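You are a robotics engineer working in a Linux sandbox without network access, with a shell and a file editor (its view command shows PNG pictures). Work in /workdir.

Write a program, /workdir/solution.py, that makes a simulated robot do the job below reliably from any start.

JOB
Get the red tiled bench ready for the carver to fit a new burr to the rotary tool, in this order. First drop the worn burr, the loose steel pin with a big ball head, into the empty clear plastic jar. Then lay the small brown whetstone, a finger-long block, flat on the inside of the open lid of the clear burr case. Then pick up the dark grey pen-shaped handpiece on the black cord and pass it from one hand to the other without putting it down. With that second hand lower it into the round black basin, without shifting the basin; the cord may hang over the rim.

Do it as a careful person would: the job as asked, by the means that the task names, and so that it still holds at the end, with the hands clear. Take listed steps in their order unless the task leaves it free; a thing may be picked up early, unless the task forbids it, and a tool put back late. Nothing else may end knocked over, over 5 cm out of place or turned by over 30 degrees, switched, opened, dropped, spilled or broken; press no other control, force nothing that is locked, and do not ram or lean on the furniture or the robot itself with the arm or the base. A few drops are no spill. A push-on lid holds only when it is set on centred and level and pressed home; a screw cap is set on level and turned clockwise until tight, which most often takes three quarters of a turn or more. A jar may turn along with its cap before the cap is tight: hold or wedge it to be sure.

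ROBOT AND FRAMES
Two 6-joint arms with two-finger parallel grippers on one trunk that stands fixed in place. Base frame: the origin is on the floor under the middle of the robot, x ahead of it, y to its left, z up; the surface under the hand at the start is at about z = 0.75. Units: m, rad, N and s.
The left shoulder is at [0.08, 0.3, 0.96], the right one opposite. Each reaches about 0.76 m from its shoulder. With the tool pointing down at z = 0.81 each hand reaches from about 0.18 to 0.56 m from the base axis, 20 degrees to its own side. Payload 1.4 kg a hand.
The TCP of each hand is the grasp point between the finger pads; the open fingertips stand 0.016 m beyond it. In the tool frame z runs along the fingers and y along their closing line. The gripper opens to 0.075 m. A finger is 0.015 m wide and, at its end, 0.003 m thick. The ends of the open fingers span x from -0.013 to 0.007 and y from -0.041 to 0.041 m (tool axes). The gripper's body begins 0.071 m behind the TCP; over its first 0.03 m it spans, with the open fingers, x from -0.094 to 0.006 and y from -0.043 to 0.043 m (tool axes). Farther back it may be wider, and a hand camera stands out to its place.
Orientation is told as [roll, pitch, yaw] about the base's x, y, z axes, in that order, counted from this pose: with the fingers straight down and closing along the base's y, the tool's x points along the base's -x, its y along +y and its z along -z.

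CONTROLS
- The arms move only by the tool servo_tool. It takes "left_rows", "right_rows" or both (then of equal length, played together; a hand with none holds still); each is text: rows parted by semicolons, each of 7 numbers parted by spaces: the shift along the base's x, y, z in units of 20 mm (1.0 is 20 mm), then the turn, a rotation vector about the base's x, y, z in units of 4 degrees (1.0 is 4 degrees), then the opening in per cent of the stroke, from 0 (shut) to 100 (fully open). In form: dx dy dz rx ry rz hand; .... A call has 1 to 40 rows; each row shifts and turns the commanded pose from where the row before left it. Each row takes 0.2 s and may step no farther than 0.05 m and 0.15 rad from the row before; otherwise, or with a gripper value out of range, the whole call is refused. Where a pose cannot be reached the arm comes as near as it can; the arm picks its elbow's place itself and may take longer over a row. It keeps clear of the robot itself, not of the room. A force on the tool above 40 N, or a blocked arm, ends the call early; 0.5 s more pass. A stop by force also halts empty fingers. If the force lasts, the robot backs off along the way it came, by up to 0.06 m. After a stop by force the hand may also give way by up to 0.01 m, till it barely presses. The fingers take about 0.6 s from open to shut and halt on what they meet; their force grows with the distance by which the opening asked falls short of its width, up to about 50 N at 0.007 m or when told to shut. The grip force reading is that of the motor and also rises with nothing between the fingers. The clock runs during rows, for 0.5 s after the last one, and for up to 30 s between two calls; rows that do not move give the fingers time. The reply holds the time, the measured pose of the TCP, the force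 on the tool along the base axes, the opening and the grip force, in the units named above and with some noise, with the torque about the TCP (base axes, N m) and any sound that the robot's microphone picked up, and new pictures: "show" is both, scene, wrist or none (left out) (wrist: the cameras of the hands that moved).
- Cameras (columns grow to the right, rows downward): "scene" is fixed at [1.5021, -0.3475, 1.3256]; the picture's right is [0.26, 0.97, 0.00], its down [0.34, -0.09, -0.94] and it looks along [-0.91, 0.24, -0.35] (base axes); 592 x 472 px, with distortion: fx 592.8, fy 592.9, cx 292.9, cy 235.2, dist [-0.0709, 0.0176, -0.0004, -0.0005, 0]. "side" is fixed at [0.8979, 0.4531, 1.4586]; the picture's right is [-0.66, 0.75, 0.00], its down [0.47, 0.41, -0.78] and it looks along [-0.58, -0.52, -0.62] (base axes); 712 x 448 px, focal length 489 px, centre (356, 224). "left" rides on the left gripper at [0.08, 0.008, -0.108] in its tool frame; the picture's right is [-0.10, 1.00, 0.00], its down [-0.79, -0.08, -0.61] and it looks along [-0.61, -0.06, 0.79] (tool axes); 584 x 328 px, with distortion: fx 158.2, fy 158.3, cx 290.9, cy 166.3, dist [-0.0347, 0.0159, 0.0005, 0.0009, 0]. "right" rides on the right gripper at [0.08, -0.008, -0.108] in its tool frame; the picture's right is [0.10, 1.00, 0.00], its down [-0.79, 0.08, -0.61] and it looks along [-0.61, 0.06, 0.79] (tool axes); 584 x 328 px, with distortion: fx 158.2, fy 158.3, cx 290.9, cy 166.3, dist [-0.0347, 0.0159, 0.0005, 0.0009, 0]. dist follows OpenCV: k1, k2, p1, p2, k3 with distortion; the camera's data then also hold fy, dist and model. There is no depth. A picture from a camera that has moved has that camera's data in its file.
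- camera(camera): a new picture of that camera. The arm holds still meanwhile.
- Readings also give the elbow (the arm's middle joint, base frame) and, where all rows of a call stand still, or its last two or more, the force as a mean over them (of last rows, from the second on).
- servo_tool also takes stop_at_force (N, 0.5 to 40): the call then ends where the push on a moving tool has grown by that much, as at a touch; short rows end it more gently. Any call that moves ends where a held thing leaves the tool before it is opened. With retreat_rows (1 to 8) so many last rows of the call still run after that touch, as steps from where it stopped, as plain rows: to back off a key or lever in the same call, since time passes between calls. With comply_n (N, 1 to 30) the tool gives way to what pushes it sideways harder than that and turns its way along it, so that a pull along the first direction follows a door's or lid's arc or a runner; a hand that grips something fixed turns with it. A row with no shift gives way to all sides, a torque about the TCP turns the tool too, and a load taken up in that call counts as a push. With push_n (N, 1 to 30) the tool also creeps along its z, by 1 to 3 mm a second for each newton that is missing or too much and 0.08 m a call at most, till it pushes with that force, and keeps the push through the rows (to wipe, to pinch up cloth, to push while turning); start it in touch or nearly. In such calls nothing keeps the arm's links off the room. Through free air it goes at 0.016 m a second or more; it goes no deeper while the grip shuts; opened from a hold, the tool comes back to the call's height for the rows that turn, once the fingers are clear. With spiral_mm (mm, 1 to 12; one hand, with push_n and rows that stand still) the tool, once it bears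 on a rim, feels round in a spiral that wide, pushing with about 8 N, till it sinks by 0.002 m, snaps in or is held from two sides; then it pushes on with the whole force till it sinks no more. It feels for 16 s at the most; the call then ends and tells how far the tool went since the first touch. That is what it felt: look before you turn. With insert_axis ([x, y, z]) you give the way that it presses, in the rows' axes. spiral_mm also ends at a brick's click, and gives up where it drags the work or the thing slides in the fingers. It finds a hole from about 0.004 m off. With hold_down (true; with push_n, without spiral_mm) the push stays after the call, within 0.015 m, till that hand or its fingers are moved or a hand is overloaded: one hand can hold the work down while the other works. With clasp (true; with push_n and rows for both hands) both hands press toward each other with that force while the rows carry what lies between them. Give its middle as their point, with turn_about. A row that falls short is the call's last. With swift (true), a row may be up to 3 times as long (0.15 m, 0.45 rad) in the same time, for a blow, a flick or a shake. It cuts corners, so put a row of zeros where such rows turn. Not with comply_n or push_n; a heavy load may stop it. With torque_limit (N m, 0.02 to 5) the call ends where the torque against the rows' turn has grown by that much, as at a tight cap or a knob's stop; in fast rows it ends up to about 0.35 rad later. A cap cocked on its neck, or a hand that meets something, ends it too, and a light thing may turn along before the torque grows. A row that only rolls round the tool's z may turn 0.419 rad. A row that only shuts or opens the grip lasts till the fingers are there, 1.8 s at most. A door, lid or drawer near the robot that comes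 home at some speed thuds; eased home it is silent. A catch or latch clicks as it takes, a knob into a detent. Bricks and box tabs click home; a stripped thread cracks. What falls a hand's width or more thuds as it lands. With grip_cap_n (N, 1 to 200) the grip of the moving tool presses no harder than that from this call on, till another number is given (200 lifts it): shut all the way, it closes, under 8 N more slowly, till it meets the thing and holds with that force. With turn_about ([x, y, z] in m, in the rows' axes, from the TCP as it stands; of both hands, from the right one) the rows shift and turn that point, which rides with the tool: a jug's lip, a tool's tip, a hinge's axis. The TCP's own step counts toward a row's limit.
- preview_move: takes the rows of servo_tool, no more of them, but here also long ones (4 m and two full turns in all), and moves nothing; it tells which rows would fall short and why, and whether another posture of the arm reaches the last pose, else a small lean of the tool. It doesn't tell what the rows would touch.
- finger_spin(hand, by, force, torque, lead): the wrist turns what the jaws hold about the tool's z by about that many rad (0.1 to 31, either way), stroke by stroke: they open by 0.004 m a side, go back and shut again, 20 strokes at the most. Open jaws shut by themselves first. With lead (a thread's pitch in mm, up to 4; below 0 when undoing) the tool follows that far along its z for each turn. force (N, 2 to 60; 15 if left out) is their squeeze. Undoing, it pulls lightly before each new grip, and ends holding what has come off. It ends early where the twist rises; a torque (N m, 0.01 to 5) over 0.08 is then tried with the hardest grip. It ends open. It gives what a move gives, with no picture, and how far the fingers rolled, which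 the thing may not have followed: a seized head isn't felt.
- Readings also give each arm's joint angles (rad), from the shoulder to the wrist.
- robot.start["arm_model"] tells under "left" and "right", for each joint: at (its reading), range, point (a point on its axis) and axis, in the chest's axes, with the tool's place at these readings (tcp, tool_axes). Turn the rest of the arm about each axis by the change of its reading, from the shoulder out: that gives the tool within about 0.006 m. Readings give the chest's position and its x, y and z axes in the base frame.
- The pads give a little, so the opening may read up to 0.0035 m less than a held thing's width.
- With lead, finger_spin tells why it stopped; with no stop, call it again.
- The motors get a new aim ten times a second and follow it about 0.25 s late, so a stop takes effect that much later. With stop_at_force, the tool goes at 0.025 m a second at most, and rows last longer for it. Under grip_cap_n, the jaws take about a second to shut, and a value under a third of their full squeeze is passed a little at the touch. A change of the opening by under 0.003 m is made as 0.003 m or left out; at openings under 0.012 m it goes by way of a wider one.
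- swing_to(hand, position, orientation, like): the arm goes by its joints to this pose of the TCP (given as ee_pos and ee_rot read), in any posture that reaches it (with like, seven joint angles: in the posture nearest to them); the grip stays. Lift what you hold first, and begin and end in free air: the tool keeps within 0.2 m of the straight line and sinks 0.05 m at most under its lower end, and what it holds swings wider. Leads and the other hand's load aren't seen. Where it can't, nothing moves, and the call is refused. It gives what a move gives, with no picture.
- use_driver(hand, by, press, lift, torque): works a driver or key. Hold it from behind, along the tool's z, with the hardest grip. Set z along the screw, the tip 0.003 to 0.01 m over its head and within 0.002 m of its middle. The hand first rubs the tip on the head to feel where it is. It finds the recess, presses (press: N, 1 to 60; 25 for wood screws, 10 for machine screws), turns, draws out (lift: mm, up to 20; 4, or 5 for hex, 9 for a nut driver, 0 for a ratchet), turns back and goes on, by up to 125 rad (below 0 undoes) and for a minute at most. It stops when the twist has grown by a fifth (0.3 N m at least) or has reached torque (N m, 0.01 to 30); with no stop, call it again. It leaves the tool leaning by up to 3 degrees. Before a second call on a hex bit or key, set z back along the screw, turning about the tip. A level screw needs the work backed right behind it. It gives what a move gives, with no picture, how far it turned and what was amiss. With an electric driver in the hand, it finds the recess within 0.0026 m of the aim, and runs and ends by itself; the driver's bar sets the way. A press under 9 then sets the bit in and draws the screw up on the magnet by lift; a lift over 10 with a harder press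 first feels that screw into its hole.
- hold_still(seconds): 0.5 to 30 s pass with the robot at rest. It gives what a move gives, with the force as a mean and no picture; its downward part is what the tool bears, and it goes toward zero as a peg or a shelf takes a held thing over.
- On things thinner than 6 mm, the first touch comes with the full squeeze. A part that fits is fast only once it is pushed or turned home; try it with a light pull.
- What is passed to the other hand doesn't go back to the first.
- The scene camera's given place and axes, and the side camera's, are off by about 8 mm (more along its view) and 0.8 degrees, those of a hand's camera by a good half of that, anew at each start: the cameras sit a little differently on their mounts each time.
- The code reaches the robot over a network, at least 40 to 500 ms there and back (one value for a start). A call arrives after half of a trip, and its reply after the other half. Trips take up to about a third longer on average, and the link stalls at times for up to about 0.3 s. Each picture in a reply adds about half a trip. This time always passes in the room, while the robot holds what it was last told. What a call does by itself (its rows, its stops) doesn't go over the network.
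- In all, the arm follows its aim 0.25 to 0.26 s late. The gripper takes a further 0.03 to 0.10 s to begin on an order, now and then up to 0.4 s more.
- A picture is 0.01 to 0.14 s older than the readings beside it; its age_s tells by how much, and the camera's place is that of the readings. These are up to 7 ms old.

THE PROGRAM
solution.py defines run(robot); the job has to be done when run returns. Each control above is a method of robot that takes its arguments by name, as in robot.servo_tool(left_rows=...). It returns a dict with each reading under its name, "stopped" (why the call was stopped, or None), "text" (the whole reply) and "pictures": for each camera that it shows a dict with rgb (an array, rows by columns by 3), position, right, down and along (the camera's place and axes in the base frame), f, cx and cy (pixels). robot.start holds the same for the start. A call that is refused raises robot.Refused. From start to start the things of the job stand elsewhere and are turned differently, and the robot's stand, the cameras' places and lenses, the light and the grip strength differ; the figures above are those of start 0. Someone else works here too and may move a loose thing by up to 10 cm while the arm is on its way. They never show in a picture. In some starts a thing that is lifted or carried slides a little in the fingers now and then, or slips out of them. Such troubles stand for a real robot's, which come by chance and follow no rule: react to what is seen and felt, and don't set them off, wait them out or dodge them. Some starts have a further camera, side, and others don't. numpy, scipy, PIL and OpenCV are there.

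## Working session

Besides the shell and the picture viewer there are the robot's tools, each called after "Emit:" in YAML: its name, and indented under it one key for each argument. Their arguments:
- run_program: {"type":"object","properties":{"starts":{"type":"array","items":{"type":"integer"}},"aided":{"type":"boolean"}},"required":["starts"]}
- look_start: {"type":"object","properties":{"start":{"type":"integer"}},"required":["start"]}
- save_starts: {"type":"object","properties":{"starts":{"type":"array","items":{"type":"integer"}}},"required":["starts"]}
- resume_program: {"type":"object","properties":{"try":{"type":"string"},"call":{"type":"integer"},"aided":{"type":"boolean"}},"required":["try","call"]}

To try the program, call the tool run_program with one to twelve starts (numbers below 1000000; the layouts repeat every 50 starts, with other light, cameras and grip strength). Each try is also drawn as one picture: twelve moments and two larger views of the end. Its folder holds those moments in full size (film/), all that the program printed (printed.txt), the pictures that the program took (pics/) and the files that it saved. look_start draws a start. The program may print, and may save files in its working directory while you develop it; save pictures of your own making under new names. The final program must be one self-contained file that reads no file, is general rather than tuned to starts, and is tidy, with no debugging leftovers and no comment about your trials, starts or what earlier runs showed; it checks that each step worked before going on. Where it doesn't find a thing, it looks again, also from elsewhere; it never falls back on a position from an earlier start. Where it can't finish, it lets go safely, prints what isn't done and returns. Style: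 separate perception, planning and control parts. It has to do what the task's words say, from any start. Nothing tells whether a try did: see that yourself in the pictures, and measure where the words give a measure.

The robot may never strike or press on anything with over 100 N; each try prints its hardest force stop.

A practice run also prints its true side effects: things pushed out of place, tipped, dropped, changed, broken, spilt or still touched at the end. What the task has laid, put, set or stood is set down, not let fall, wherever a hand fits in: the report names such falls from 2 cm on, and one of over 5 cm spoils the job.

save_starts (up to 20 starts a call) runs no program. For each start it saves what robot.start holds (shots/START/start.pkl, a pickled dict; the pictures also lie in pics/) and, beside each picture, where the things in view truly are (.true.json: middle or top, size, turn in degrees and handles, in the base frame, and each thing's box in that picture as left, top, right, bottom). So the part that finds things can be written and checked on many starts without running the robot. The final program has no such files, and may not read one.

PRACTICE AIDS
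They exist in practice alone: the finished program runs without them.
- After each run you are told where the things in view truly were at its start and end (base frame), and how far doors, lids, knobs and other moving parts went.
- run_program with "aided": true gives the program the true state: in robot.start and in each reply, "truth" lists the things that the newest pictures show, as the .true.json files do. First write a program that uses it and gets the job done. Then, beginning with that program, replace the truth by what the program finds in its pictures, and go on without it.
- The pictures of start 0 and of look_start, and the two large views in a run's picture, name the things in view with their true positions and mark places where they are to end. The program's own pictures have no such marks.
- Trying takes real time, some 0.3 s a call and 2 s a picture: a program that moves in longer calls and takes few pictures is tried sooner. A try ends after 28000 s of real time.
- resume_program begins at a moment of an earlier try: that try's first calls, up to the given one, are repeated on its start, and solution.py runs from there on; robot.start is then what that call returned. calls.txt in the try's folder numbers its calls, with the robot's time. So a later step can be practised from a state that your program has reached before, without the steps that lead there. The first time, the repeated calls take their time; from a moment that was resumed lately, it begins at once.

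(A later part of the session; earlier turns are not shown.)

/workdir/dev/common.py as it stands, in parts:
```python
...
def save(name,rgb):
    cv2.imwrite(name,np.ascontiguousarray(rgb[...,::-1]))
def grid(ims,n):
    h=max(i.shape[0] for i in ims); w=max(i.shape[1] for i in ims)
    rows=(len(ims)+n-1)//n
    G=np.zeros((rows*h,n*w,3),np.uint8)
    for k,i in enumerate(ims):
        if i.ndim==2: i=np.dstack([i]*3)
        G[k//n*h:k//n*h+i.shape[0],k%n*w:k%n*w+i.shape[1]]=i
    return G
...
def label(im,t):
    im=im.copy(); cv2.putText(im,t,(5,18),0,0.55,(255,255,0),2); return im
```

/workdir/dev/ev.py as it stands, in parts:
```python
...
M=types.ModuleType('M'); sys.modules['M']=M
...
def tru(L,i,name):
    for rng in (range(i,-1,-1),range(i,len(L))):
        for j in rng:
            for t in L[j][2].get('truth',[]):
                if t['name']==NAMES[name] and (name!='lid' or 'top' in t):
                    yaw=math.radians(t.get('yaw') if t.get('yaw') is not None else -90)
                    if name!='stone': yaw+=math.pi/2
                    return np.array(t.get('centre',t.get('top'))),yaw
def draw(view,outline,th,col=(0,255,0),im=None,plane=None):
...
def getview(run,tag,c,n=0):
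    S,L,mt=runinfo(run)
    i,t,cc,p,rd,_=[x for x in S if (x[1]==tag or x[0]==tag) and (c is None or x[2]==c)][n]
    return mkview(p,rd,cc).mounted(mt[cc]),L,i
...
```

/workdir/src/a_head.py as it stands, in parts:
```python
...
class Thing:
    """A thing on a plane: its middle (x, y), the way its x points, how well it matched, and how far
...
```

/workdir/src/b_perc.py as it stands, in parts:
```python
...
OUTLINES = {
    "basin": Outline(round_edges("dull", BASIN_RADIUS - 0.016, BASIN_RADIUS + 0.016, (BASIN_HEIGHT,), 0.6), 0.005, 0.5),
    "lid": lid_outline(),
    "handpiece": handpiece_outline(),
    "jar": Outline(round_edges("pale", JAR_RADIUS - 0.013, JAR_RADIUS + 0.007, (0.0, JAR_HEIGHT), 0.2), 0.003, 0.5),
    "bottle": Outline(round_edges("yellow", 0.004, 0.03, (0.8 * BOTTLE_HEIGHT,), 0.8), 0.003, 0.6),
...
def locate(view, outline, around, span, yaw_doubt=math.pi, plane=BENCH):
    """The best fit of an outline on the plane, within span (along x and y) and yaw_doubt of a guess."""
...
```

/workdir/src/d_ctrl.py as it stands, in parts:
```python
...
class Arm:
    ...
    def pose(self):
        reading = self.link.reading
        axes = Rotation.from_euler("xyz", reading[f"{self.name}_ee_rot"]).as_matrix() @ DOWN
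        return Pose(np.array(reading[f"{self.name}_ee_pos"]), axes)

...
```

```bash
cd /workdir && cat src/c_plan.py src/d_ctrl.py
```

```text
# ----------------------------------------------------------------------------------------------
# Planning
# ----------------------------------------------------------------------------------------------

class Reach:
    """Tells from the arm's model how far a pose lies inside the arm's limits."""

    def __init__(self, model, chest):
        point, axis = np.array(model["point"]), np.array(model["axis"])
        self.base = np.array(chest) + [point[0, 0], point[0, 1], point[1, 2]]
        self.offset = np.linalg.norm((point[1] - point[0])[:2])
        upper, fore = point[3] - point[1], point[4] - point[3]
        self.upper, self.fore = np.linalg.norm(upper), np.linalg.norm(fore)
        self.elbow_zero = model["at"][3] - math.acos(upper @ fore / self.upper / self.fore)
        wrist = point[6] + axis[6] * ((point[5] - point[6]) @ axis[6])
        self.link = np.linalg.norm(np.cross(wrist - point[4], axis[4]))
        self.wrist = (wrist - model["tcp"]) @ np.array(model["tool_axes"]).T
        self.limits = np.array(model["range"])

    def slack(self, pose):
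        """Positive where the pose is reached with some room to spare, in about radians."""
        offset = pose.to_base(self.wrist) - self.base
        out = heading(math.atan2(offset[1], offset[0]))
        fingers = pose.axes[:, 2]
        pitch = math.atan2(fingers @ out, fingers[2]) % (2 * math.pi)
        radial = offset @ out - self.offset - self.link * math.sin(pitch)
        rise = offset[2] - self.link * math.cos(pitch)
        span = math.hypot(radial, rise)
        stretch = 5 * (self.upper + self.fore - 0.012 - span)
        if stretch < 0:
            return stretch
        cosine = (self.upper ** 2 + span ** 2 - self.fore ** 2) / (2 * self.upper * span)
        shoulder = math.atan2(radial, rise) - math.acos(np.clip(cosine, -1, 1))
        forearm = math.atan2(radial - self.upper * math.sin(shoulder), rise - self.upper * math.cos(shoulder))
        ahead = math.sin(pitch) * UP - math.cos(pitch) * out
        angles = [shoulder, forearm - shoulder + self.elbow_zero, pitch - forearm - self.elbow_zero,
                  math.acos(np.clip(fingers[1] * out[0] - fingers[0] * out[1], -1, 1)),
                  math.acos(np.clip(-pose.axes[:, 0] @ ahead, -1, 1))]
        low, high = self.limits[[1, 3, 4, 5, 6]].T
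        return min(stretch, np.min(angles - low) - 0.08, np.min(high - angles) - 0.08)

    def eased(self, pose):
        """The pose, with the fingers leant outward as little as is needed to reach it."""
        offset = pose.position - self.base
        sideways = heading(math.atan2(offset[1], offset[0]) - math.pi / 2)
        leant = [Pose(pose.position, turn(lean * sideways) @ pose.axes) for lean in np.radians(range(0, 61, 2))]
        return next((each for each in leant if self.slack(each) >= 0), None) or max(leant, key=self.slack)


def hand_points(opening):
    """Points on the hull of the fingers, the gripper's body and the camera, in the tool frame."""
    body = box_corners(np.linspace(-0.094, 0.006, 7), np.linspace(-0.046, 0.046, 7), (-0.071, -0.1))
    bracket = box_corners(np.linspace(0, 0.07, 5), (-0.012, 0.012), (-0.112,))
    camera = [(x, y, z) for x, z in ((0.07, -0.12), (0.087, -0.103), (0.104, -0.12)) for y in (-0.022, 0, 0.022)]
    return np.vstack([body, bracket, camera, *finger_points(opening)])


def beyond_box(*excess):
    """Signed distance from a solid, given how far points lie beyond each of its perpendicular bounds."""
    excess = np.stack(excess)
    return np.linalg.norm(np.maximum(excess, 0), axis=0) + np.minimum(excess.max(axis=0), 0)


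def distance_to(name, thing, points):
    """Signed distances of points from a thing on the bench."""
    x, y, z = thing.on().to_local(points).T
    if name in OBLONG_BULK:
        back, front, half_width, height = OBLONG_BULK[name]
        return beyond_box(np.maximum(back - x, x - front), np.abs(y) - half_width, z - height)
    radius, height = ROUND_BULK[name]
    if name == "basin":
        inside = np.interp(z, [0, height], [BASIN_FLOOR_RADIUS, BASIN_MOUTH_RADIUS])
        half_wall = (radius - BASIN_MOUTH_RADIUS) / 2
        return beyond_box(np.abs(np.hypot(x, y) - inside - half_wall) - half_wall, z - height)
    return beyond_box(np.hypot(x, y) - radius, z - height)


def clearance(pose, points, obstacles):
    placed = pose.to_base(points)
    return min([distance_to(name, thing, placed).min() for name, thing in obstacles.items()] + [1.0])


def pose_cost(pose, reach, points, obstacles):
    """What speaks against working at a pose: infinite out of reach, and growing as the hand nears things."""
    if min(reach.slack(pose), reach.slack(pose.shifted(0.03 * UP)) + 0.03) < 0:
        return math.inf
    room = clearance(pose, points, obstacles)
    return 40 * max(0.0, 0.03 - room) + 400 * max(0.0, 0.008 - room) if room > -0.01 else math.inf


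def choose(options, reach, opening, obstacles, what):
    """The best of some (pose, cost) options."""
    points = hand_points(opening)
    best, least = None, math.inf
    for pose, cost in sorted(options, key=lambda option: option[1]):
        if cost >= least:
            break
        cost += pose_cost(pose, reach, points, obstacles)
        if cost < least:
            best, least = pose, cost
    if best is None:
        raise Setback(f"there is no clear pose within reach to {what}")
    return best


@dataclass
class Grip:
    """How a thing is taken from the bench."""
    name: str
    opening: float
    widths: tuple
    station: float = 0.0
    pitches: tuple = tuple(range(0, 41, 4))
    preferred_pitch: float = 0.0
    look_from: tuple = (0.0, 0.0, 0.03)
    yaws: tuple = (0.0, math.pi)


BURR_GRIP = Grip("burr", 0.028, (0.0005, 0.008), station=-0.002)
STONE_GRIP = Grip("stone", 0.058, (0.022, 0.033), pitches=tuple(range(8, 33, 4)), preferred_pitch=12,
                  look_from=(0.0, 0.0, 0.04))
REAR_GRIP = Grip("handpiece", 0.062, (0.02, 0.034), station=0.047, look_from=(-0.055, 0.0, 0.05), yaws=(0.0,))
FRONT_GRIP = Grip("handpiece", 0.056, (0.015, 0.03), station=-0.038, look_from=(0.0, 0.0, 0.05), yaws=(0.0,))


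def plan_grasp(grip, thing, reach, obstacles):
    """The tool's pose with its fingertips on the bench on either side of the thing."""
    spot = thing.on().to_base(grip.station * AHEAD)
    options = []
    for yaw in (wrapped(thing.yaw + flip) for flip in grip.yaws):
        for pitch in grip.pitches:
            for roll in range(-24, 25, 4):
                axes = attitude(yaw, *np.radians([pitch, roll]))
                cost = math.radians(abs(pitch - grip.preferred_pitch) + 4 * abs(roll)) + 0.15 * abs(yaw)
                options.append((Pose(spot, axes).backed_off(TIP), cost))
    return choose(options, reach, grip.opening, obstacles, f"take the {grip.name}")


def carried_along(pose, before, after):
    """A pose that keeps its place by a thing which is now seen a little elsewhere, perhaps end for end."""
    after = Thing(after.xy, before.yaw + wrapped(after.yaw - before.yaw, math.pi), rise=after.rise)
    return after.on() @ before.on().inverse @ pose


def in_hand(grasp, thing, grip):
    """A thing's frame in the tool's after a grasp; one with like ends counts as pointing away from the camera."""
    frame = thing.on()
    if frame.axes[:, 0] @ grasp.axes[:, 0] > 0:
        frame = Pose(frame.position, frame.axes @ slant(math.pi))
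    return grasp.inverse @ frame


def squared_up(handpiece, tool):
    """The handpiece's frame once the fingers have shut on it: midway between them, with its z up them."""
    spot = tool.to_local(handpiece.to_base((FRONT_GRIP.station, 0, PEN_RADIUS))) * (1, 0, 1)
    axis = handpiece.axes[:, 0] @ tool.axes
    axes = DOWN @ slant(pitch=math.atan2(-axis[2], -axis[0]))
    return tool @ Pose(spot, axes).moved((-FRONT_GRIP.station, 0, -PEN_RADIUS))


def plan_burr_drop(held, jar, reach, obstacles):
    """The burr slants into the middle of the jar's mouth, its shank first."""
    middle = jar.on().to_base((JAR_HEIGHT - 0.01) * UP)
    options = [(Pose(middle, attitude(yaw, math.radians(pitch))).moved(-held.position), abs(pitch - 28) / 57 + abs(yaw))
               for pitch in range(16, 45, 4) for yaw in np.radians(range(-60, 61, 15))]
    return choose(options, reach, 0.02, obstacles, "drop the burr")


def plan_stone_laying(held, lid, side, reach, obstacles):
    """The whetstone lies along the lid; the hand may roll it a little to get there."""
    middle = lid.on().to_base(LID_FLOOR * UP)
    options = [(Pose(middle, slant(lid.yaw - side * math.pi / 2, *np.radians([pitch, roll]))) @ held.inverse,
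                (abs(roll) + 6 * pitch) / 30) for roll in range(-24, 25, 3) for pitch in (0, 4, 8)]
    return choose(options, reach, 0.042, obstacles, "lay the whetstone down")


HANDOVER_Z = BENCH_Z + 0.13
HANDOVER_ROLL = math.radians(55)


def plan_take(handpiece, side):
    """The second hand's grasp on the front of a handpiece in the air; that hand comes from its own side."""
    axis = handpiece.axes[:, 0]
    axes = attitude(0.0, math.radians(3), -side * HANDOVER_ROLL)
    askew = math.asin(axis @ axes[:, 1])
    spot = handpiece.to_base((FRONT_GRIP.station, 0, PEN_RADIUS))
    return Pose(spot, axes @ turn(-askew * UP)).moved((0.003, 0, 0.002))


def plan_take_vantages(take, side):
    """Two poses from which the second hand's camera sees the handpiece from different sides."""
    return [take.moved((-0.01, -side * 0.07, -0.085)), take.moved((-0.01, 0, -0.075))]


def plan_offer(held, handpiece, side, giver, taker, obstacles):
    """The first hand's pose for the handover: in easy reach of both arms, and over bare bench."""
    axes = slant(roll=side * HANDOVER_ROLL)
    hand, shaft = hand_points(STROKE), bulk_points("handpiece")
    best, most = None, -math.inf
    for x in np.arange(0.38, 0.54, 0.02):
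        for y in np.arange(-0.25, 0.251, 0.02):
            frame = Pose(np.array([x, y, HANDOVER_Z]), axes).moved(-PEN_RADIUS * UP)
            offer, take = frame @ held.inverse, plan_take(frame, side)
            slack = min(giver.slack(offer.shifted(0.02 * UP)), *map(taker.slack, [take, *plan_take_vantages(take, side)]))
            room = min(clearance(offer, hand, obstacles), clearance(take, hand, obstacles), 0.035)
            bare = min(clearance(Thing(np.array([x, y])).on().shifted(0.05 * UP), shaft, obstacles), 0.05)
            merit = min(slack, 0.25) + 10 * room + 4 * bare - np.linalg.norm([x, y] - handpiece.xy)
            if slack > 0 and room > 0.01 and merit > most:
                best, most = offer, merit
    if best is None:
        raise Setback("there is no room to pass the handpiece")
    return best


def plan_lowering(held, basin, reach, obstacles):
    """The handpiece stands nose down on the basin's floor, so that its stiff cord leads over the rim."""
    nose = basin.on().to_base((0.012 - BASIN_FLOOR_RADIUS, 0, BASIN_FLOOR + 0.004))
    options = [(Pose(nose, slant(0.0, math.radians(23), math.radians(roll))).moved((PEN_LENGTH / 2, 0, -PEN_RADIUS))
                @ held.inverse, abs(roll) / 20) for roll in range(-30, 31, 3)]
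    return choose(options, reach, 0.045, obstacles, "lower the handpiece")


def plan_vantage(name, thing, reach, shift=(0.0, 0.0, 0.0)):
    """A pose above everything on the bench, from which the camera sees a thing and the bench around it."""
    height = {"jar": 0.175, "basin": 0.19}.get(name, 0.15)
    return reach.eased(Pose(at_height(thing.xy, BENCH_Z + height) + shift, attitude()))


def plan_survey(side, reach, thorough=False):
    """Poses from which a hand's camera sees its half of the bench."""
    spots = [(0.34, 0.28, -8), (0.49, 0.2, 8)] + thorough * [(0.47, 0.38, 8), (0.4, 0.08, 0)]
    return [reach.eased(Pose(np.array([x, side * y, BENCH_Z + 0.2]), attitude(pitch=math.radians(pitch))))
            for x, y, pitch in spots]


def plan_rest(side):
    return Pose(np.array([0.33, side * 0.3, BENCH_Z + 0.2]), attitude())


# ----------------------------------------------------------------------------------------------
# Control
# ----------------------------------------------------------------------------------------------

class Link:
    """The robot, with its newest readings."""

    def __init__(self, robot):
        self.robot = robot
        self.reading = robot.start

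    def servo(self, **arguments):
        try:
            self.reading = self.robot.servo_tool(**arguments)
        except self.robot.Refused as refusal:
            raise Setback(f"a move was refused: {refusal}")
        return self.reading


class Arm:
    """One arm. It keeps count of the commanded pose (aim), which the soft joints follow with a lag."""

    SAFE_Z = BENCH_Z + 0.14
    ROW_TURN = 0.11

    def __init__(self, link, side):
        self.link, self.side = link, side
        self.name = "left" if side > 0 else "right"
        start = link.robot.start
        self.reach = Reach(start["arm_model"][self.name], start["chest position"])
        self.aim = self.pose
        self.asked_opening = self.opening
        self.mount = np.zeros(3)
        self.grip = None
        self.held = None

    @property
    def pose(self):
        reading = self.link.reading
        axes = Rotation.from_euler("xyz", reading[f"{self.name}_ee_rot"]).as_matrix() @ DOWN
        return Pose(np.array(reading[f"{self.name}_ee_pos"]), axes)

    @property
    def opening(self):
        return self.link.reading[f"{self.name}_opening"]

    @property
    def holding(self):
        """Whether the fingers still stand as far apart as the thing that they took is wide."""
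        return self.grip is not None and self.grip.widths[0] <= self.opening <= self.grip.widths[1]

    def view_of(self, reply):
        return View(reply["pictures"][self.name], self.pose, self.opening)

    def snapshot(self):
        return self.view_of(self.link.robot.camera(camera=self.name))

    def look(self):
        return self.snapshot().mounted(self.mount)

    def _row(self, shift=np.zeros(3), rotation=np.zeros(3)):
        numbers = [*(shift / 0.02), *(np.degrees(rotation) / 4), np.clip(100 * self.asked_opening / STROKE, 0, 100)]
        return " ".join(f"{number:.4f}" for number in numbers)

    def _play(self, rows):
        """Plays rows; returns why they were cut short, or None."""
        reply = self.link.servo(**{f"{self.name}_rows": ";".join(rows)})
        trouble = reply["stopped"] or next((line for line in reply["text"].splitlines() if "out of reach" in line), None)
        if trouble:
            self.aim = self.pose
        return trouble

    def follow(self, poses, step):
        """Leads the aim through the poses, by step (m) a row; returns why it was cut short, or None."""
        path = [self.aim]
        for goal in poses:
            start = path[-1]
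            (lean0, yaw0), (lean1, yaw1) = lean_and_yaw(start.axes), lean_and_yaw(goal.axes)
            angle = np.linalg.norm(lean1 - lean0) + abs(yaw1 - yaw0)
            count = math.ceil(max(np.linalg.norm(goal.position - start.position) / step, angle / self.ROW_TURN) - 1e-6)
            path += [start.towards(goal, (k + 1) / count) for k in range(count)]
        rows = [self._row(b.position - a.position, turn_vector(b.axes @ a.axes.T)) for a, b in zip(path, path[1:])]
        for first in range(0, len(rows), 39):
            trouble = self._play(rows[first:first + 39] + [self._row()])
            if trouble:
                return trouble
        self.aim = path[-1]
        return None

    def move(self, *poses, step=0.01):
        trouble = self.follow(poses, step)
        if trouble and "out of reach" not in trouble:
            raise Setback(f"the {self.name} arm stopped: {trouble}")

    def corrected(self, goal):
        """The aim that would bring the tool to the goal if its lag stayed as it is."""
        pose = self.pose
        return Pose(self.aim.position + goal.position - pose.position, goal.axes @ pose.axes.T @ self.aim.axes)

    def settle(self, goal, within=0.002, rounds=3):
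        """Goes to a goal nearby and corrects the lag until the readings show the tool there."""
        for _ in range(rounds):
            pose = self.pose
            if (np.linalg.norm(goal.position - pose.position) < within
                    and np.linalg.norm(turn_vector(goal.axes @ pose.axes.T)) < 0.025):
                break
            self.move(self.corrected(goal))

    def travel(self, goal, height=SAFE_Z, step=0.025):
        """Up, across at a height that clears what is on the bench, and down to the goal."""
        sag = max(0.0, self.aim.position[2] - self.pose.position[2]) if self.holding else 0.0
        start, goal = self.aim, goal.shifted(sag * UP)
        level = [pose.raised_to(height + sag) for pose in (start, goal)]
        across = [level[0].towards(level[1], share) for share in np.linspace(0, 1, 5)]
        self.move(*map(self.reach.eased, across), goal, step=step)

    def hop(self, goal):
        """Straight to a goal that is close by, else by way of the safe height."""
        pose = self.pose
        if (np.linalg.norm((goal.position - pose.position)[:2]) > 0.03
                or np.linalg.norm(turn_vector(goal.axes @ pose.axes.T)) > 0.5):
            self.travel(goal)
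        else:
            self.move(self.corrected(goal), step=0.015)

    def set_opening(self, opening):
        self.asked_opening = opening
        self._play([self._row()] * 5)

    def close_on(self, grip, held):
        """Shuts the fingers on a thing whose frame in the tool's is held."""
        self.set_opening(0.0)
        self.grip, self.held = grip, held
        self.check_hold()

    def check_hold(self):
        if not self.holding:
            raise Setback(f"the {self.grip.name} isn't in the {self.name} hand")

    def release(self, opening):
        self.grip = self.held = None
        self.set_opening(opening)

    def feel_down(self, goal, spare=0.02, load=0.0):
        """Lowers the tool through the goal, by spare at the most, till something bears it.

        load is the weight (N) of what the hand holds.
        """
        hover = goal.raised_to(min(goal.position[2] + 0.012, self.pose.position[2]))
        self.move(self.corrected(hover), step=0.008)
        stalled = 0
        while self.pose.position[2] > goal.position[2] - spare:
            before, aim = self.pose.position[2], self.aim
            if not stalled and before > goal.position[2] + 0.002:
                aim = aim.towards(self.corrected(Pose(at_height(goal.position, before), self.pose.axes)), 0.6)
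            if self.follow([aim.shifted(-0.003 * UP)], 0.002):
                return
            stalled = stalled + 1 if before - self.pose.position[2] < 0.0008 else 0
            borne = self.link.reading[f"{self.name}_wrist_force"][2] > 3.0 - load
            if stalled >= (2 if borne else 9):
                self.move(self.aim.shifted(0.003 * UP))
                return
        raise Setback(f"the {self.name} hand felt nothing where the surface should be")
```

```bash
cd /workdir && cat src/e_job.py dev/tail.py dev/ev.py dev/common.py dev/rec.py build.sh
```

```text
# ----------------------------------------------------------------------------------------------
# The job
# ----------------------------------------------------------------------------------------------

class Job:
    """The steps. Each may be called again after a setback, and then goes on from how things stand."""

    LOOKS = 6
    AGREEMENT = 0.008
    OTHER_VANTAGES = [(0.0, 0.0, 0.0), (-0.08, 0.0, 0.02), (0.0, -0.1, 0.02), (0.0, 0.1, 0.02), (0.08, 0.0, 0.02)]

    def __init__(self, robot):
        link = Link(robot)
        self.arms = {side: Arm(link, side) for side in (-1, 1)}
        self.start_views = {side: arm.view_of(robot.start) for side, arm in self.arms.items()}
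        self.scene = Scene()
        self.second_hand = None
        self.passed = False

    def arm_near(self, name):
        return self.arms[1 if self.scene.things[name].xy[1] > 0 else -1]

    def rest(self, arm):
        arm.travel(plan_rest(arm.side), height=BENCH_Z + 0.18)

    # Looking

    def survey_with(self, arm, thorough):
        views = []
        for pose in plan_survey(arm.side, arm.reach, thorough):
            arm.travel(pose)
            views.append(arm.snapshot())
        self.rest(arm)
        return views

    def survey(self):
        """Finds how the cameras sit on the hands, and where the things are."""
        views = []
        for thorough in (False, True):
            for side, arm in self.arms.items():
                arm.set_opening(STROKE)
                taken = self.survey_with(arm, thorough)
                arm.mount = camera_mount([self.start_views[side]] + taken)
                views += [view.mounted(arm.mount) for view in taken]
            missing = [name for name in OUTLINES if not self.scene.search(name, views) and name != "bottle"]
            if not missing:
                return
        raise Setback("not found: " + ", ".join(missing))

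    def find(self, arm, name):
        """Looks for a thing from above where it was, then from around there, then all over the bench."""
        for shift in self.OTHER_VANTAGES:
            arm.travel(plan_vantage(name, self.scene.things[name], arm.reach, shift))
            if self.scene.track(name, arm.look()):
                return
        if not self.scene.search(name, [view.mounted(arm.mount) for view in self.survey_with(arm, True)]):
            raise Setback(f"the {name} is nowhere to be seen")

    def home_in(self, arm, name, plan, vantage, look):
        """Plans a pose for a thing and looks from just above it, until two looks in a row agree."""
        thing = self.scene.things[name]
        goal = plan(thing)
        for _ in range(self.LOOKS):
            arm.hop(arm.reach.eased(vantage(goal)))
            before, thing = thing, self.scene.track(name, look())
            if thing is None:
                raise Setback(f"the {name} is out of sight")
            swung = abs(wrapped(thing.yaw - before.yaw, math.pi))
            goal = plan(thing) if thing.apart(before) > 0.02 or swung > 0.2 else carried_along(goal, before, thing)
            if thing.apart(before) < self.AGREEMENT and swung < 0.2:
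                return goal
        raise Setback(f"the {name} doesn't keep still")

    def check_unmoved(self, name, view, leeway):
        """A last look, when the hand hides much of the thing: it mustn't clearly be elsewhere."""
        before = self.scene.things[name]
        thing = self.scene.track(name, view)
        if thing and thing.apart(before) > leeway:
            raise Setback(f"the {name} has moved")

    def look_past_load(self, arm):
        """A view with the held thing blanked out, after noting how far it has slid in the fingers."""
        arm.check_hold()
        view = arm.look()
        arm.held = slid_in_hand(view, arm.grip.name, arm.held)
        return view.without((view.pose @ arm.held).to_base(bulk_points(arm.grip.name)))

    # Picking

    def pick(self, arm, grip):
        name = grip.name
        self.find(arm, name)
        grasp = self.home_in(arm, name, lambda thing: plan_grasp(grip, thing, arm.reach, self.scene.others(name, "burr")),
                             lambda goal: goal.shifted(slant(self.scene.things[name].yaw) @ grip.look_from), arm.look)
        thing = self.scene.things[name]
        arm.set_opening(grip.opening)
        arm.settle(grasp.shifted(grip.look_from[2] * UP))
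        arm.feel_down(grasp)
        self.check_unmoved(name, arm.look(), 0.02 if name != "handpiece" else 0.05)
        arm.close_on(grip, in_hand(grasp, thing, grip))
        arm.move(arm.reach.eased(arm.aim.shifted(0.045 * UP)), step=0.008)
        self.look_past_load(arm)

    def recover(self):
        """After a setback: an empty hand opens and withdraws, and what it lost is looked for below it."""
        for arm in self.arms.values():
            if arm.holding:
                arm.move(arm.reach.eased(arm.aim.raised_to(arm.SAFE_Z + 0.02)))
                continue
            if arm.grip:
                self.scene.things[arm.grip.name].xy = (arm.pose @ arm.held).position[:2]
                arm.release(arm.grip.opening)
            arm.move(arm.reach.eased(arm.aim.backed_off(0.04)))
            arm.set_opening(STROKE)
            self.rest(arm)

    def let_go(self):
        """Sets down what is still held where it was taken from, and withdraws the hands."""
        for arm in self.arms.values():
            if arm.holding:
                grip = arm.grip
                spot = plan_grasp(grip, self.scene.things[grip.name], arm.reach, {})
                arm.travel(spot.shifted(0.04 * UP))
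                arm.feel_down(spot, spare=0.03)
                arm.release(grip.opening)
        self.recover()

    # The steps

    def burr_into_jar(self):
        arm = self.arm_near("jar")
        if not arm.holding:
            self.pick(arm, BURR_GRIP)
        self.find(arm, "jar")
        drop = self.home_in(arm, "jar", lambda jar: plan_burr_drop(arm.held, jar, arm.reach, self.scene.others("jar")),
                            lambda goal: goal.shifted((0.015, 0, 0.05)), lambda: self.look_past_load(arm))
        arm.settle(drop.shifted(0.035 * UP))
        arm.settle(drop, within=0.005, rounds=2)
        self.check_unmoved("jar", self.look_past_load(arm), 0.015)
        arm.release(0.018)
        arm.move(arm.aim.shifted(0.04 * UP))
        seen = self.scene.burr_in_jar(arm.look())
        arm.set_opening(STROKE)
        if not seen:
            self.scene.things["burr"].xy = self.scene.things["jar"].xy
            self.find(arm, "burr")
            raise Setback("the burr has missed the jar")
        del self.scene.things["burr"]
        self.rest(arm)

    def stone_onto_lid(self):
        arm = self.arm_near("lid")
        if not arm.holding:
            self.find(arm, "lid")
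            self.pick(arm, STONE_GRIP)
        lay = self.home_in(arm, "lid", lambda lid: plan_stone_laying(arm.held, lid, arm.side, arm.reach, self.scene.others("stone")),
                           lambda goal: goal.shifted(0.045 * UP), lambda: self.look_past_load(arm))
        arm.settle(lay.shifted(0.03 * UP))
        arm.feel_down(lay)
        self.check_unmoved("lid", self.look_past_load(arm), 0.015)
        self.scene.things["stone"] = Thing(self.scene.things["lid"].xy, self.scene.things["lid"].yaw + math.pi / 2)
        arm.release(0.042)
        arm.move(arm.reach.eased(arm.aim.shifted(0.05 * UP)))
        arm.set_opening(STROKE)
        arm.travel(plan_vantage("lid", self.scene.things["lid"], arm.reach))
        view = arm.look()
        if not (self.scene.track("stone", view) and self.scene.track("lid", view) and self.scene.stone_on_lid()):
            raise Setback("the whetstone doesn't lie on the lid")
        self.rest(arm)

    def pass_handpiece(self, giver, taker):
        things = self.scene.things
        offer = plan_offer(giver.held, things["handpiece"], taker.side, giver.reach, taker.reach,
                           self.scene.others("handpiece"))
        giver.move(giver.reach.eased(giver.corrected(giver.pose.raised_to(BENCH_Z + 0.1))))
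        giver.move(giver.corrected(offer), step=0.012)
        giver.settle(offer, within=0.004)
        giver.check_hold()
        handpiece = giver.pose @ giver.held
        for attempt in range(3):
            views = []
            for vantage in plan_take_vantages(plan_take(handpiece, taker.side), taker.side):
                if attempt or views:
                    taker.move(vantage, step=0.015)
                else:
                    taker.travel(vantage, height=BENCH_Z + 0.2)
                views.append(taker.look())
            giver.check_hold()
            seen = sight_handpiece(views, handpiece)
            if seen:
                handpiece = seen
                break
            handpiece = handpiece.shifted(0.015 * AHEAD)
        else:
            raise Setback("the second hand doesn't see the handpiece")
        take = plan_take(handpiece, taker.side)
        taker.settle(take.backed_off(0.04), within=0.004)
        taker.settle(take)
        giver.check_hold()
        taker.close_on(FRONT_GRIP, taker.pose.inverse @ squared_up(handpiece, taker.pose))
        giver.move(giver.aim.towards(giver.pose, 0.6))
        taker.move(taker.aim.shifted(0.012 * UP))
        taker.check_hold()
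        giver.release(STROKE)
        self.passed = True
        giver.move(giver.aim.backed_off(0.07))
        self.rest(giver)
        taker.check_hold()

    def handpiece_into_basin(self):
        things = self.scene.things
        if self.second_hand is None:
            self.second_hand = self.arms[1 if things["basin"].xy[1] > things["handpiece"].xy[1] else -1]
        taker = self.second_hand
        giver = self.arms[-taker.side]
        if not self.passed:
            if not giver.holding:
                self.pick(giver, REAR_GRIP)
            self.pass_handpiece(giver, taker)
        elif not taker.holding:
            self.pick(taker, FRONT_GRIP)
        self.look_past_load(taker)
        lowered = self.home_in(taker, "basin", lambda basin: plan_lowering(taker.held, basin, taker.reach, {"basin": basin}),
                               lambda goal: goal.shifted((0.02, 0, 0.125)), lambda: self.look_past_load(taker))
        taker.settle(lowered.shifted(0.1 * UP), within=0.004, rounds=2)
        taker.move(taker.corrected(lowered.shifted(0.055 * UP)), step=0.008)
        taker.settle(lowered.shifted(0.045 * UP), within=0.003, rounds=2)
        taker.move(taker.corrected(lowered.shifted(0.025 * UP)), step=0.008)
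        taker.feel_down(lowered, load=2.0)
        taker.check_hold()
        taker.release(0.045)
        taker.move(taker.aim.backed_off(0.09))
        taker.set_opening(STROKE)
        taker.travel(plan_vantage("basin", things["basin"], taker.reach))
        self.scene.track("basin", taker.look())
        self.rest(taker)


def run(robot):
    job = Job(robot)
    steps = [("finding the things", job.survey),
             ("dropping the burr into the jar", job.burr_into_jar),
             ("laying the whetstone on the lid", job.stone_onto_lid),
             ("passing the handpiece and lowering it into the basin", job.handpiece_into_basin)]
    for index, (what, step) in enumerate(steps):
        for _ in range(6):
            try:
                step()
                break
            except Setback as setback:
                print(f"Setback in {what}: {setback}.")
                job.recover()
        else:
            job.let_go()
            print("Not done: " + "; ".join(what for what, _ in steps[index:]) + ".")
            return
    print("Done.")


# ---- development only ----
import pickle, traceback, sys
NOTES = open('notes.txt', 'w')
def note(*a): print(*a, file=NOTES, flush=True)
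TN = {'burr':'round burr','jar':'plastic jar','stone':'small whetstone','lid':'burr case lid','handpiece':'rotary handpiece','basin':'black rubber basin','bottle':'glue bottle'}
class Rec:
    def __init__(s, robot):
        s.r = robot; s.log = [('start', {}, robot.start)]; s.Refused = robot.Refused; s.start = robot.start; s.last = robot.start
    def __getattr__(s, n):
        f = getattr(s.r, n)
        def g(**k):
            out = f(**k)
            fr = sys._getframe(1); names = []
            while fr: names.append(fr.f_code.co_name); fr = fr.f_back
            names = [x for x in names if hasattr(Job, x) or x in ('feel_down', 'close_on', 'release')]
            k = dict(k, tag='/'.join(reversed(names)))
            if n == 'camera': k['reading'] = {a: b for a, b in s.last.items() if a not in ('pictures', 'text', 'truth', 'arm_model')}
            else: s.last = out
            s.log.append((n, k, out))
            if out.get('stopped'): note(len(s.log) - 1, 'STOP', k['tag'], out['stopped'])
            for line in out['text'].splitlines():
                if 'out of reach' in line or 'sound' in line or 'heard' in line: note(len(s.log) - 1, k['tag'], line[:150])
            return out
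        return g
    def truth(s, name):
        for n, k, o in reversed(s.log):
            for t in o.get('truth', []):
                if t['name'] == TN[name] and (name != 'lid' or 'top' in t):
                    yaw = math.radians(t.get('yaw') if t.get('yaw') is not None else -90) + (name != 'stone') * math.pi / 2
                    return np.array(t.get('centre', t.get('top'))), yaw
_run = run
def run(robot):
    r = Rec(robot)
    def err(name, th):
        t = r.truth(name)
        if th is None: return 'NONE'
        txt = f'{th.xy.round(3)} {math.degrees(th.yaw):.0f} s={th.score:.2f} rise={th.rise*1000:.0f}'
        if t is None: return txt
        per = OUTLINES[name].period
        return txt + f' err={((th.xy - t[0][:2]) * 1000).round()} {math.degrees(wrapped(th.yaw - t[1], per)) if per else 0:.0f}'
    tr, se, sl, sh, bj, cm = Scene.track, Scene.search, slid_in_hand, sight_handpiece, Scene.burr_in_jar, camera_mount
    def track(s, name, *a):
        th = tr(s, name, *a); note(len(r.log) - 1, 'track', name, r.log[-1][1]['tag'].split('/', 1)[-1], err(name, th)); return th
    def search(s, name, *a):
        ok = se(s, name, *a); note(len(r.log) - 1, 'search', name, err(name, s.things[name] if ok else None)); return ok
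    def slid(v, name, held):
        h = sl(v, name, held); note(len(r.log) - 1, 'slid', name, (h.position * 1000).round(), 'by', round(float(held.to_local(h.position)[0] * 1000), 1) if h is not held else 'unseen', 'op', v.opening); return h
    def sight(views, guess):
        p = sh(views, guess); t = r.truth('handpiece')
        note(len(r.log) - 1, 'sight', None if p is None else (((p.to_base(PEN_RADIUS * UP) - guess.to_base(PEN_RADIUS * UP)) @ views[-1].pose.axes * 1000).round(), np.degrees(p.axes[:, 0] @ views[-1].pose.axes).round()[1:], t and ((p.to_base(PEN_RADIUS * UP) - t[0]) * 1000).round())); return p
    def inj(s, v):
        note(len(r.log) - 1, 'in jar', round(locate(v, BURR_IN_JAR, s.things['jar'], 0.018).score, 2)); return bj(s, v)
    def mount(v):
        m = cm(v); note('mount', (m * 1000).round(1)); return m
    Scene.track, Scene.search, Scene.burr_in_jar = track, search, inj
    globals().update(slid_in_hand=slid, sight_handpiece=sight, camera_mount=mount)
    rc = Job.recover
    def recover(s): note(len(r.log) - 1, 'RECOVER', repr(sys.exc_info()[1])); return rc(s)
    Job.recover = recover
    try: _run(r)
    except Exception: traceback.print_exc(); note(traceback.format_exc())
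    finally:
        note('time', r.last['time_s'], 'calls', len(r.log))
        pickle.dump(r.log, open('log.pkl', 'wb'))
import sys,time,math,functools,types; sys.path.insert(0,'/workdir/dev')
from common import *
M=types.ModuleType('M'); sys.modules['M']=M
exec(''.join(open(f'/workdir/src/{n}.py').read() for n in('a_head','b_perc')),M.__dict__)
NAMES={'burr':'round burr','jar':'plastic jar','stone':'small whetstone','lid':'burr case lid','handpiece':'rotary handpiece','basin':'black rubber basin','bottle':'glue bottle'}
def mkview(p,rd,c): return M.View(p,M.Pose(*tool(rd,c)),rd[c+'_opening'])
def tru(L,i,name):
    for rng in (range(i,-1,-1),range(i,len(L))):
        for j in rng:
            for t in L[j][2].get('truth',[]):
                if t['name']==NAMES[name] and (name!='lid' or 'top' in t):
                    yaw=math.radians(t.get('yaw') if t.get('yaw') is not None else -90)
                    if name!='stone': yaw+=math.pi/2
                    return np.array(t.get('centre',t.get('top'))),yaw
def draw(view,outline,th,col=(0,255,0),im=None,plane=None):
    im=view.picture['rgb'].copy() if im is None else im
    F=th.on(plane or M.BENCH)
    for e in outline.edges:
        for z in e.levels:
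            P=(e.inner+e.outer)/2
            for u,v in view.pixels(F.to_base(np.c_[P,np.full(len(P),z)])):
                if abs(u)<2000 and abs(v)<2000: cv2.circle(im,(int(round(u)),int(round(v))),0,col,-1)
    return im
@functools.lru_cache(4)
def runinfo(run):
    S=shots(run); L=log(run); o=L[0][2]; mt={}
    for c in('right','left'):
        mt[c]=M.camera_mount([mkview(o['pictures'][c],o,c)]+[mkview(p,rd,c) for i,t,cc,p,rd,_ in S if cc==c][:2])
    return S,L,mt
def getview(run,tag,c,n=0):
    S,L,mt=runinfo(run)
    i,t,cc,p,rd,_=[x for x in S if (x[1]==tag or x[0]==tag) and (c is None or x[2]==c)][n]
    return mkview(p,rd,cc).mounted(mt[cc]),L,i
RUNS5=[f'005_start{s}' for s in (0,2,3,6,10,19,22,26)]
import pickle, json, glob, os, numpy as np, cv2
def load(s):
    return pickle.load(open(f'/workdir/shots/{s}/start.pkl','rb'))
def truth(s):
    out={}
    for f in sorted(glob.glob(f'/workdir/shots/{s}/pics/*.true.json')):
        for t in json.load(open(f))['things']:
            k=t['name']+('_top' if 'top' in t else '')
            out.setdefault(k,t)
    return out
def starts():
    return sorted(int(x) for x in os.listdir('/workdir/shots'))
def save(name,rgb):
    cv2.imwrite(name,np.ascontiguousarray(rgb[...,::-1]))
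def grid(ims,n):
    h=max(i.shape[0] for i in ims); w=max(i.shape[1] for i in ims)
    rows=(len(ims)+n-1)//n
    G=np.zeros((rows*h,n*w,3),np.uint8)
    for k,i in enumerate(ims):
        if i.ndim==2: i=np.dstack([i]*3)
        G[k//n*h:k//n*h+i.shape[0],k%n*w:k%n*w+i.shape[1]]=i
    return G
from scipy.spatial.transform import Rotation as Rot
def camR(p): return np.column_stack([p['right'],p['down'],p['along']])
def proj(p,X,R=None,C=None):
    R=camR(p) if R is None else R; C=np.asarray(p['position']) if C is None else C
    Y=(np.asarray(X,float)-C)@R
    x=Y[...,0]/Y[...,2]; y=Y[...,1]/Y[...,2]
    k1,k2,p1,p2,k3=p.get('dist',[0]*5)
    r2=x*x+y*y; s=1+k1*r2+k2*r2*r2+k3*r2**3
    xd=x*s+2*p1*x*y+p2*(r2+2*x*x); yd=y*s+p1*(r2+2*y*y)+2*p2*x*y
    return np.stack([p['cx']+p['f']*xd,p['cy']+p.get('fy',p['f'])*yd],-1)
def ortho(p,x0,x1,y0,y1,res=0.001,z=0.75,R=None,C=None):
    xs=np.arange(x0,x1,res); ys=np.arange(y0,y1,res)
    X=np.stack(list(np.meshgrid(xs,ys,indexing='ij'))+[np.full((len(xs),len(ys)),z)],-1)
    uv=proj(p,X,R,C).astype(np.float32)
    R=camR(p) if R is None else R; C=np.asarray(p['position']) if C is None else C
    Y=(X-C)@R
    bad=(Y[...,2]<=0)|(np.hypot(Y[...,0],Y[...,1])>2.3*Y[...,2])
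    uv[bad]=-10
    return cv2.remap(p['rgb'],uv[...,0],uv[...,1],cv2.INTER_CUBIC)
def up(im,box,k=4,g=0.6):
    x0,y0,x1,y1=box
    im=cv2.resize(im[y0:y1,x0:x1],None,fx=k,fy=k,interpolation=cv2.INTER_CUBIC)
    im=(255*(im/255.)**g).astype(np.uint8)
    for x in range((x0+19)//20*20,x1,20):
        cv2.line(im,(int((x-x0+.5)*k),0),(int((x-x0+.5)*k),8),(255,255,0)); cv2.putText(im,str(x),(int((x-x0)*k)-12,20),0,0.4,(255,255,0))
    for y in range((y0+19)//20*20,y1,20):
        cv2.line(im,(0,int((y-y0+.5)*k)),(8,int((y-y0+.5)*k)),(255,255,0)); cv2.putText(im,str(y),(10,int((y-y0)*k)+5),0,0.4,(255,255,0))
    return im
def ray(p,uv):
    K=np.array([[p['f'],0,p['cx']],[0,p.get('fy',p['f']),p['cy']],[0,0,1]])
    n=cv2.undistortPointsIter(np.array(uv,float).reshape(-1,1,2),K,np.array(p.get('dist',[0.]*5),float),None,None,(3,50,1e-9)).reshape(-1,2)
    return np.c_[n,np.ones(len(n))]@camR(p).T
DOWN=np.diag([-1.,1.,-1.])
def tool(o,side):
    return np.array(o[side+'_ee_pos']),Rot.from_euler('xyz',o[side+'_ee_rot']).as_matrix()@DOWN

def log(run):
    if isinstance(run,str) and not run.startswith('/'): run=glob.glob(f'/workdir/runs/{run}')[0]
    return pickle.load(open(run+'/log.pkl','rb'))
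def shots(run):
    out=[]
    for i,(n,k,o) in enumerate(log(run)):
        if i==0: continue
        for c,p in o.get('pictures',{}).items(): out.append((i,k.get('tag',''),c,p,k.get('reading',o),o))
    return out
def label(im,t):
    im=im.copy(); cv2.putText(im,t,(5,18),0,0.55,(255,255,0),2); return im

import pickle
class Rec:
    """development only: records every call"""
    def __init__(s,robot):
        s.r=robot; s.log=[('start',{},robot.start)]; s.Refused=robot.Refused; s.start=robot.start; s.tag=''
    def __getattr__(s,n):
        f=getattr(s.r,n)
        def g(**k):
            out=f(**k); s.log.append((n,dict(k,tag=s.tag),out))
            if out.get('stopped'): print('   [%d] STOP'%(len(s.log)-1),out['stopped'])
            for line in out['text'].splitlines():
                if 'out of reach' in line or 'sound' in line or 'heard' in line: print('   [%d]'%(len(s.log)-1),line)
            return out
        return g
    def dump(s): pickle.dump(s.log,open('log.pkl','wb'))
#!/bin/bash
cd /workdir; cat src/a_head.py src/b_perc.py src/c_plan.py src/d_ctrl.py src/e_job.py > solution.py
[ "$1" = dev ] && cat dev/tail.py >> solution.py
python -c "import ast;ast.parse(open('/workdir/solution.py').read())" && wc -l solution.py
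```

```bash
cd /workdir && ls runs/006_start50 && cat > /tmp/a.py <<'E'
import sys; sys.path.insert(0,'/workdir/dev')
from ev import *
ims=[]
for run,i in (('006_start56',49),('006_start56',51),('006_start50',116),('006_start50',126)):
    v,L,i=getview(run,i,None)
    name='stone' if '56' in run else 'lid'
    t=tru(L,i,name)
    th=M.locate(v,M.OUTLINES[name],M.Thing(t[0][:2],t[1]),0.03,0.4)
    print(run,i,th,t, v.pose.position)
    ims.append(label(draw(v,M.OUTLINES[name],th),f'{run} {i}'))
save('/tmp/a.png',cv2.resize(grid(ims,2),None,fx=1.4,fy=1.4))
E
python /tmp/a.py
```

```text
calls.txt
film
film.png
log.pkl
notes.txt
pics
printed.txt
solution.py
006_start56 49 Thing(xy=array([0.3213009 , 0.32267832]), yaw=np.float64(0.3402740403676989), score=0.9657613039016724, rise=0.0) (array([0.334, 0.334, 0.757]), 0.24434609527920614) [0.3139 0.3201 0.8994]
006_start56 51 Thing(xy=array([0.3265863 , 0.32480249]), yaw=np.float64(0.29972450352163404), score=0.44795915484428406, rise=0.0) (array([0.334, 0.334, 0.757]), 0.24434609527920614) [0.3147 0.3205 0.8067]
006_start50 116 Thing(xy=array([0.51261417, 0.23135637]), yaw=np.float64(-0.03986530485624851), score=0.6999276876449585, rise=0.0) (array([0.513, 0.23 , 0.754]), 0.0) [0.506  0.2338 0.8233]
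006_start50 126 Thing(xy=array([0.51428244, 0.22866669]), yaw=np.float64(0.04291726934967732), score=0.5960021615028381, rise=0.0) (array([0.513, 0.23 , 0.754]), 0.0) [0.5139 0.2354 0.7781]
```

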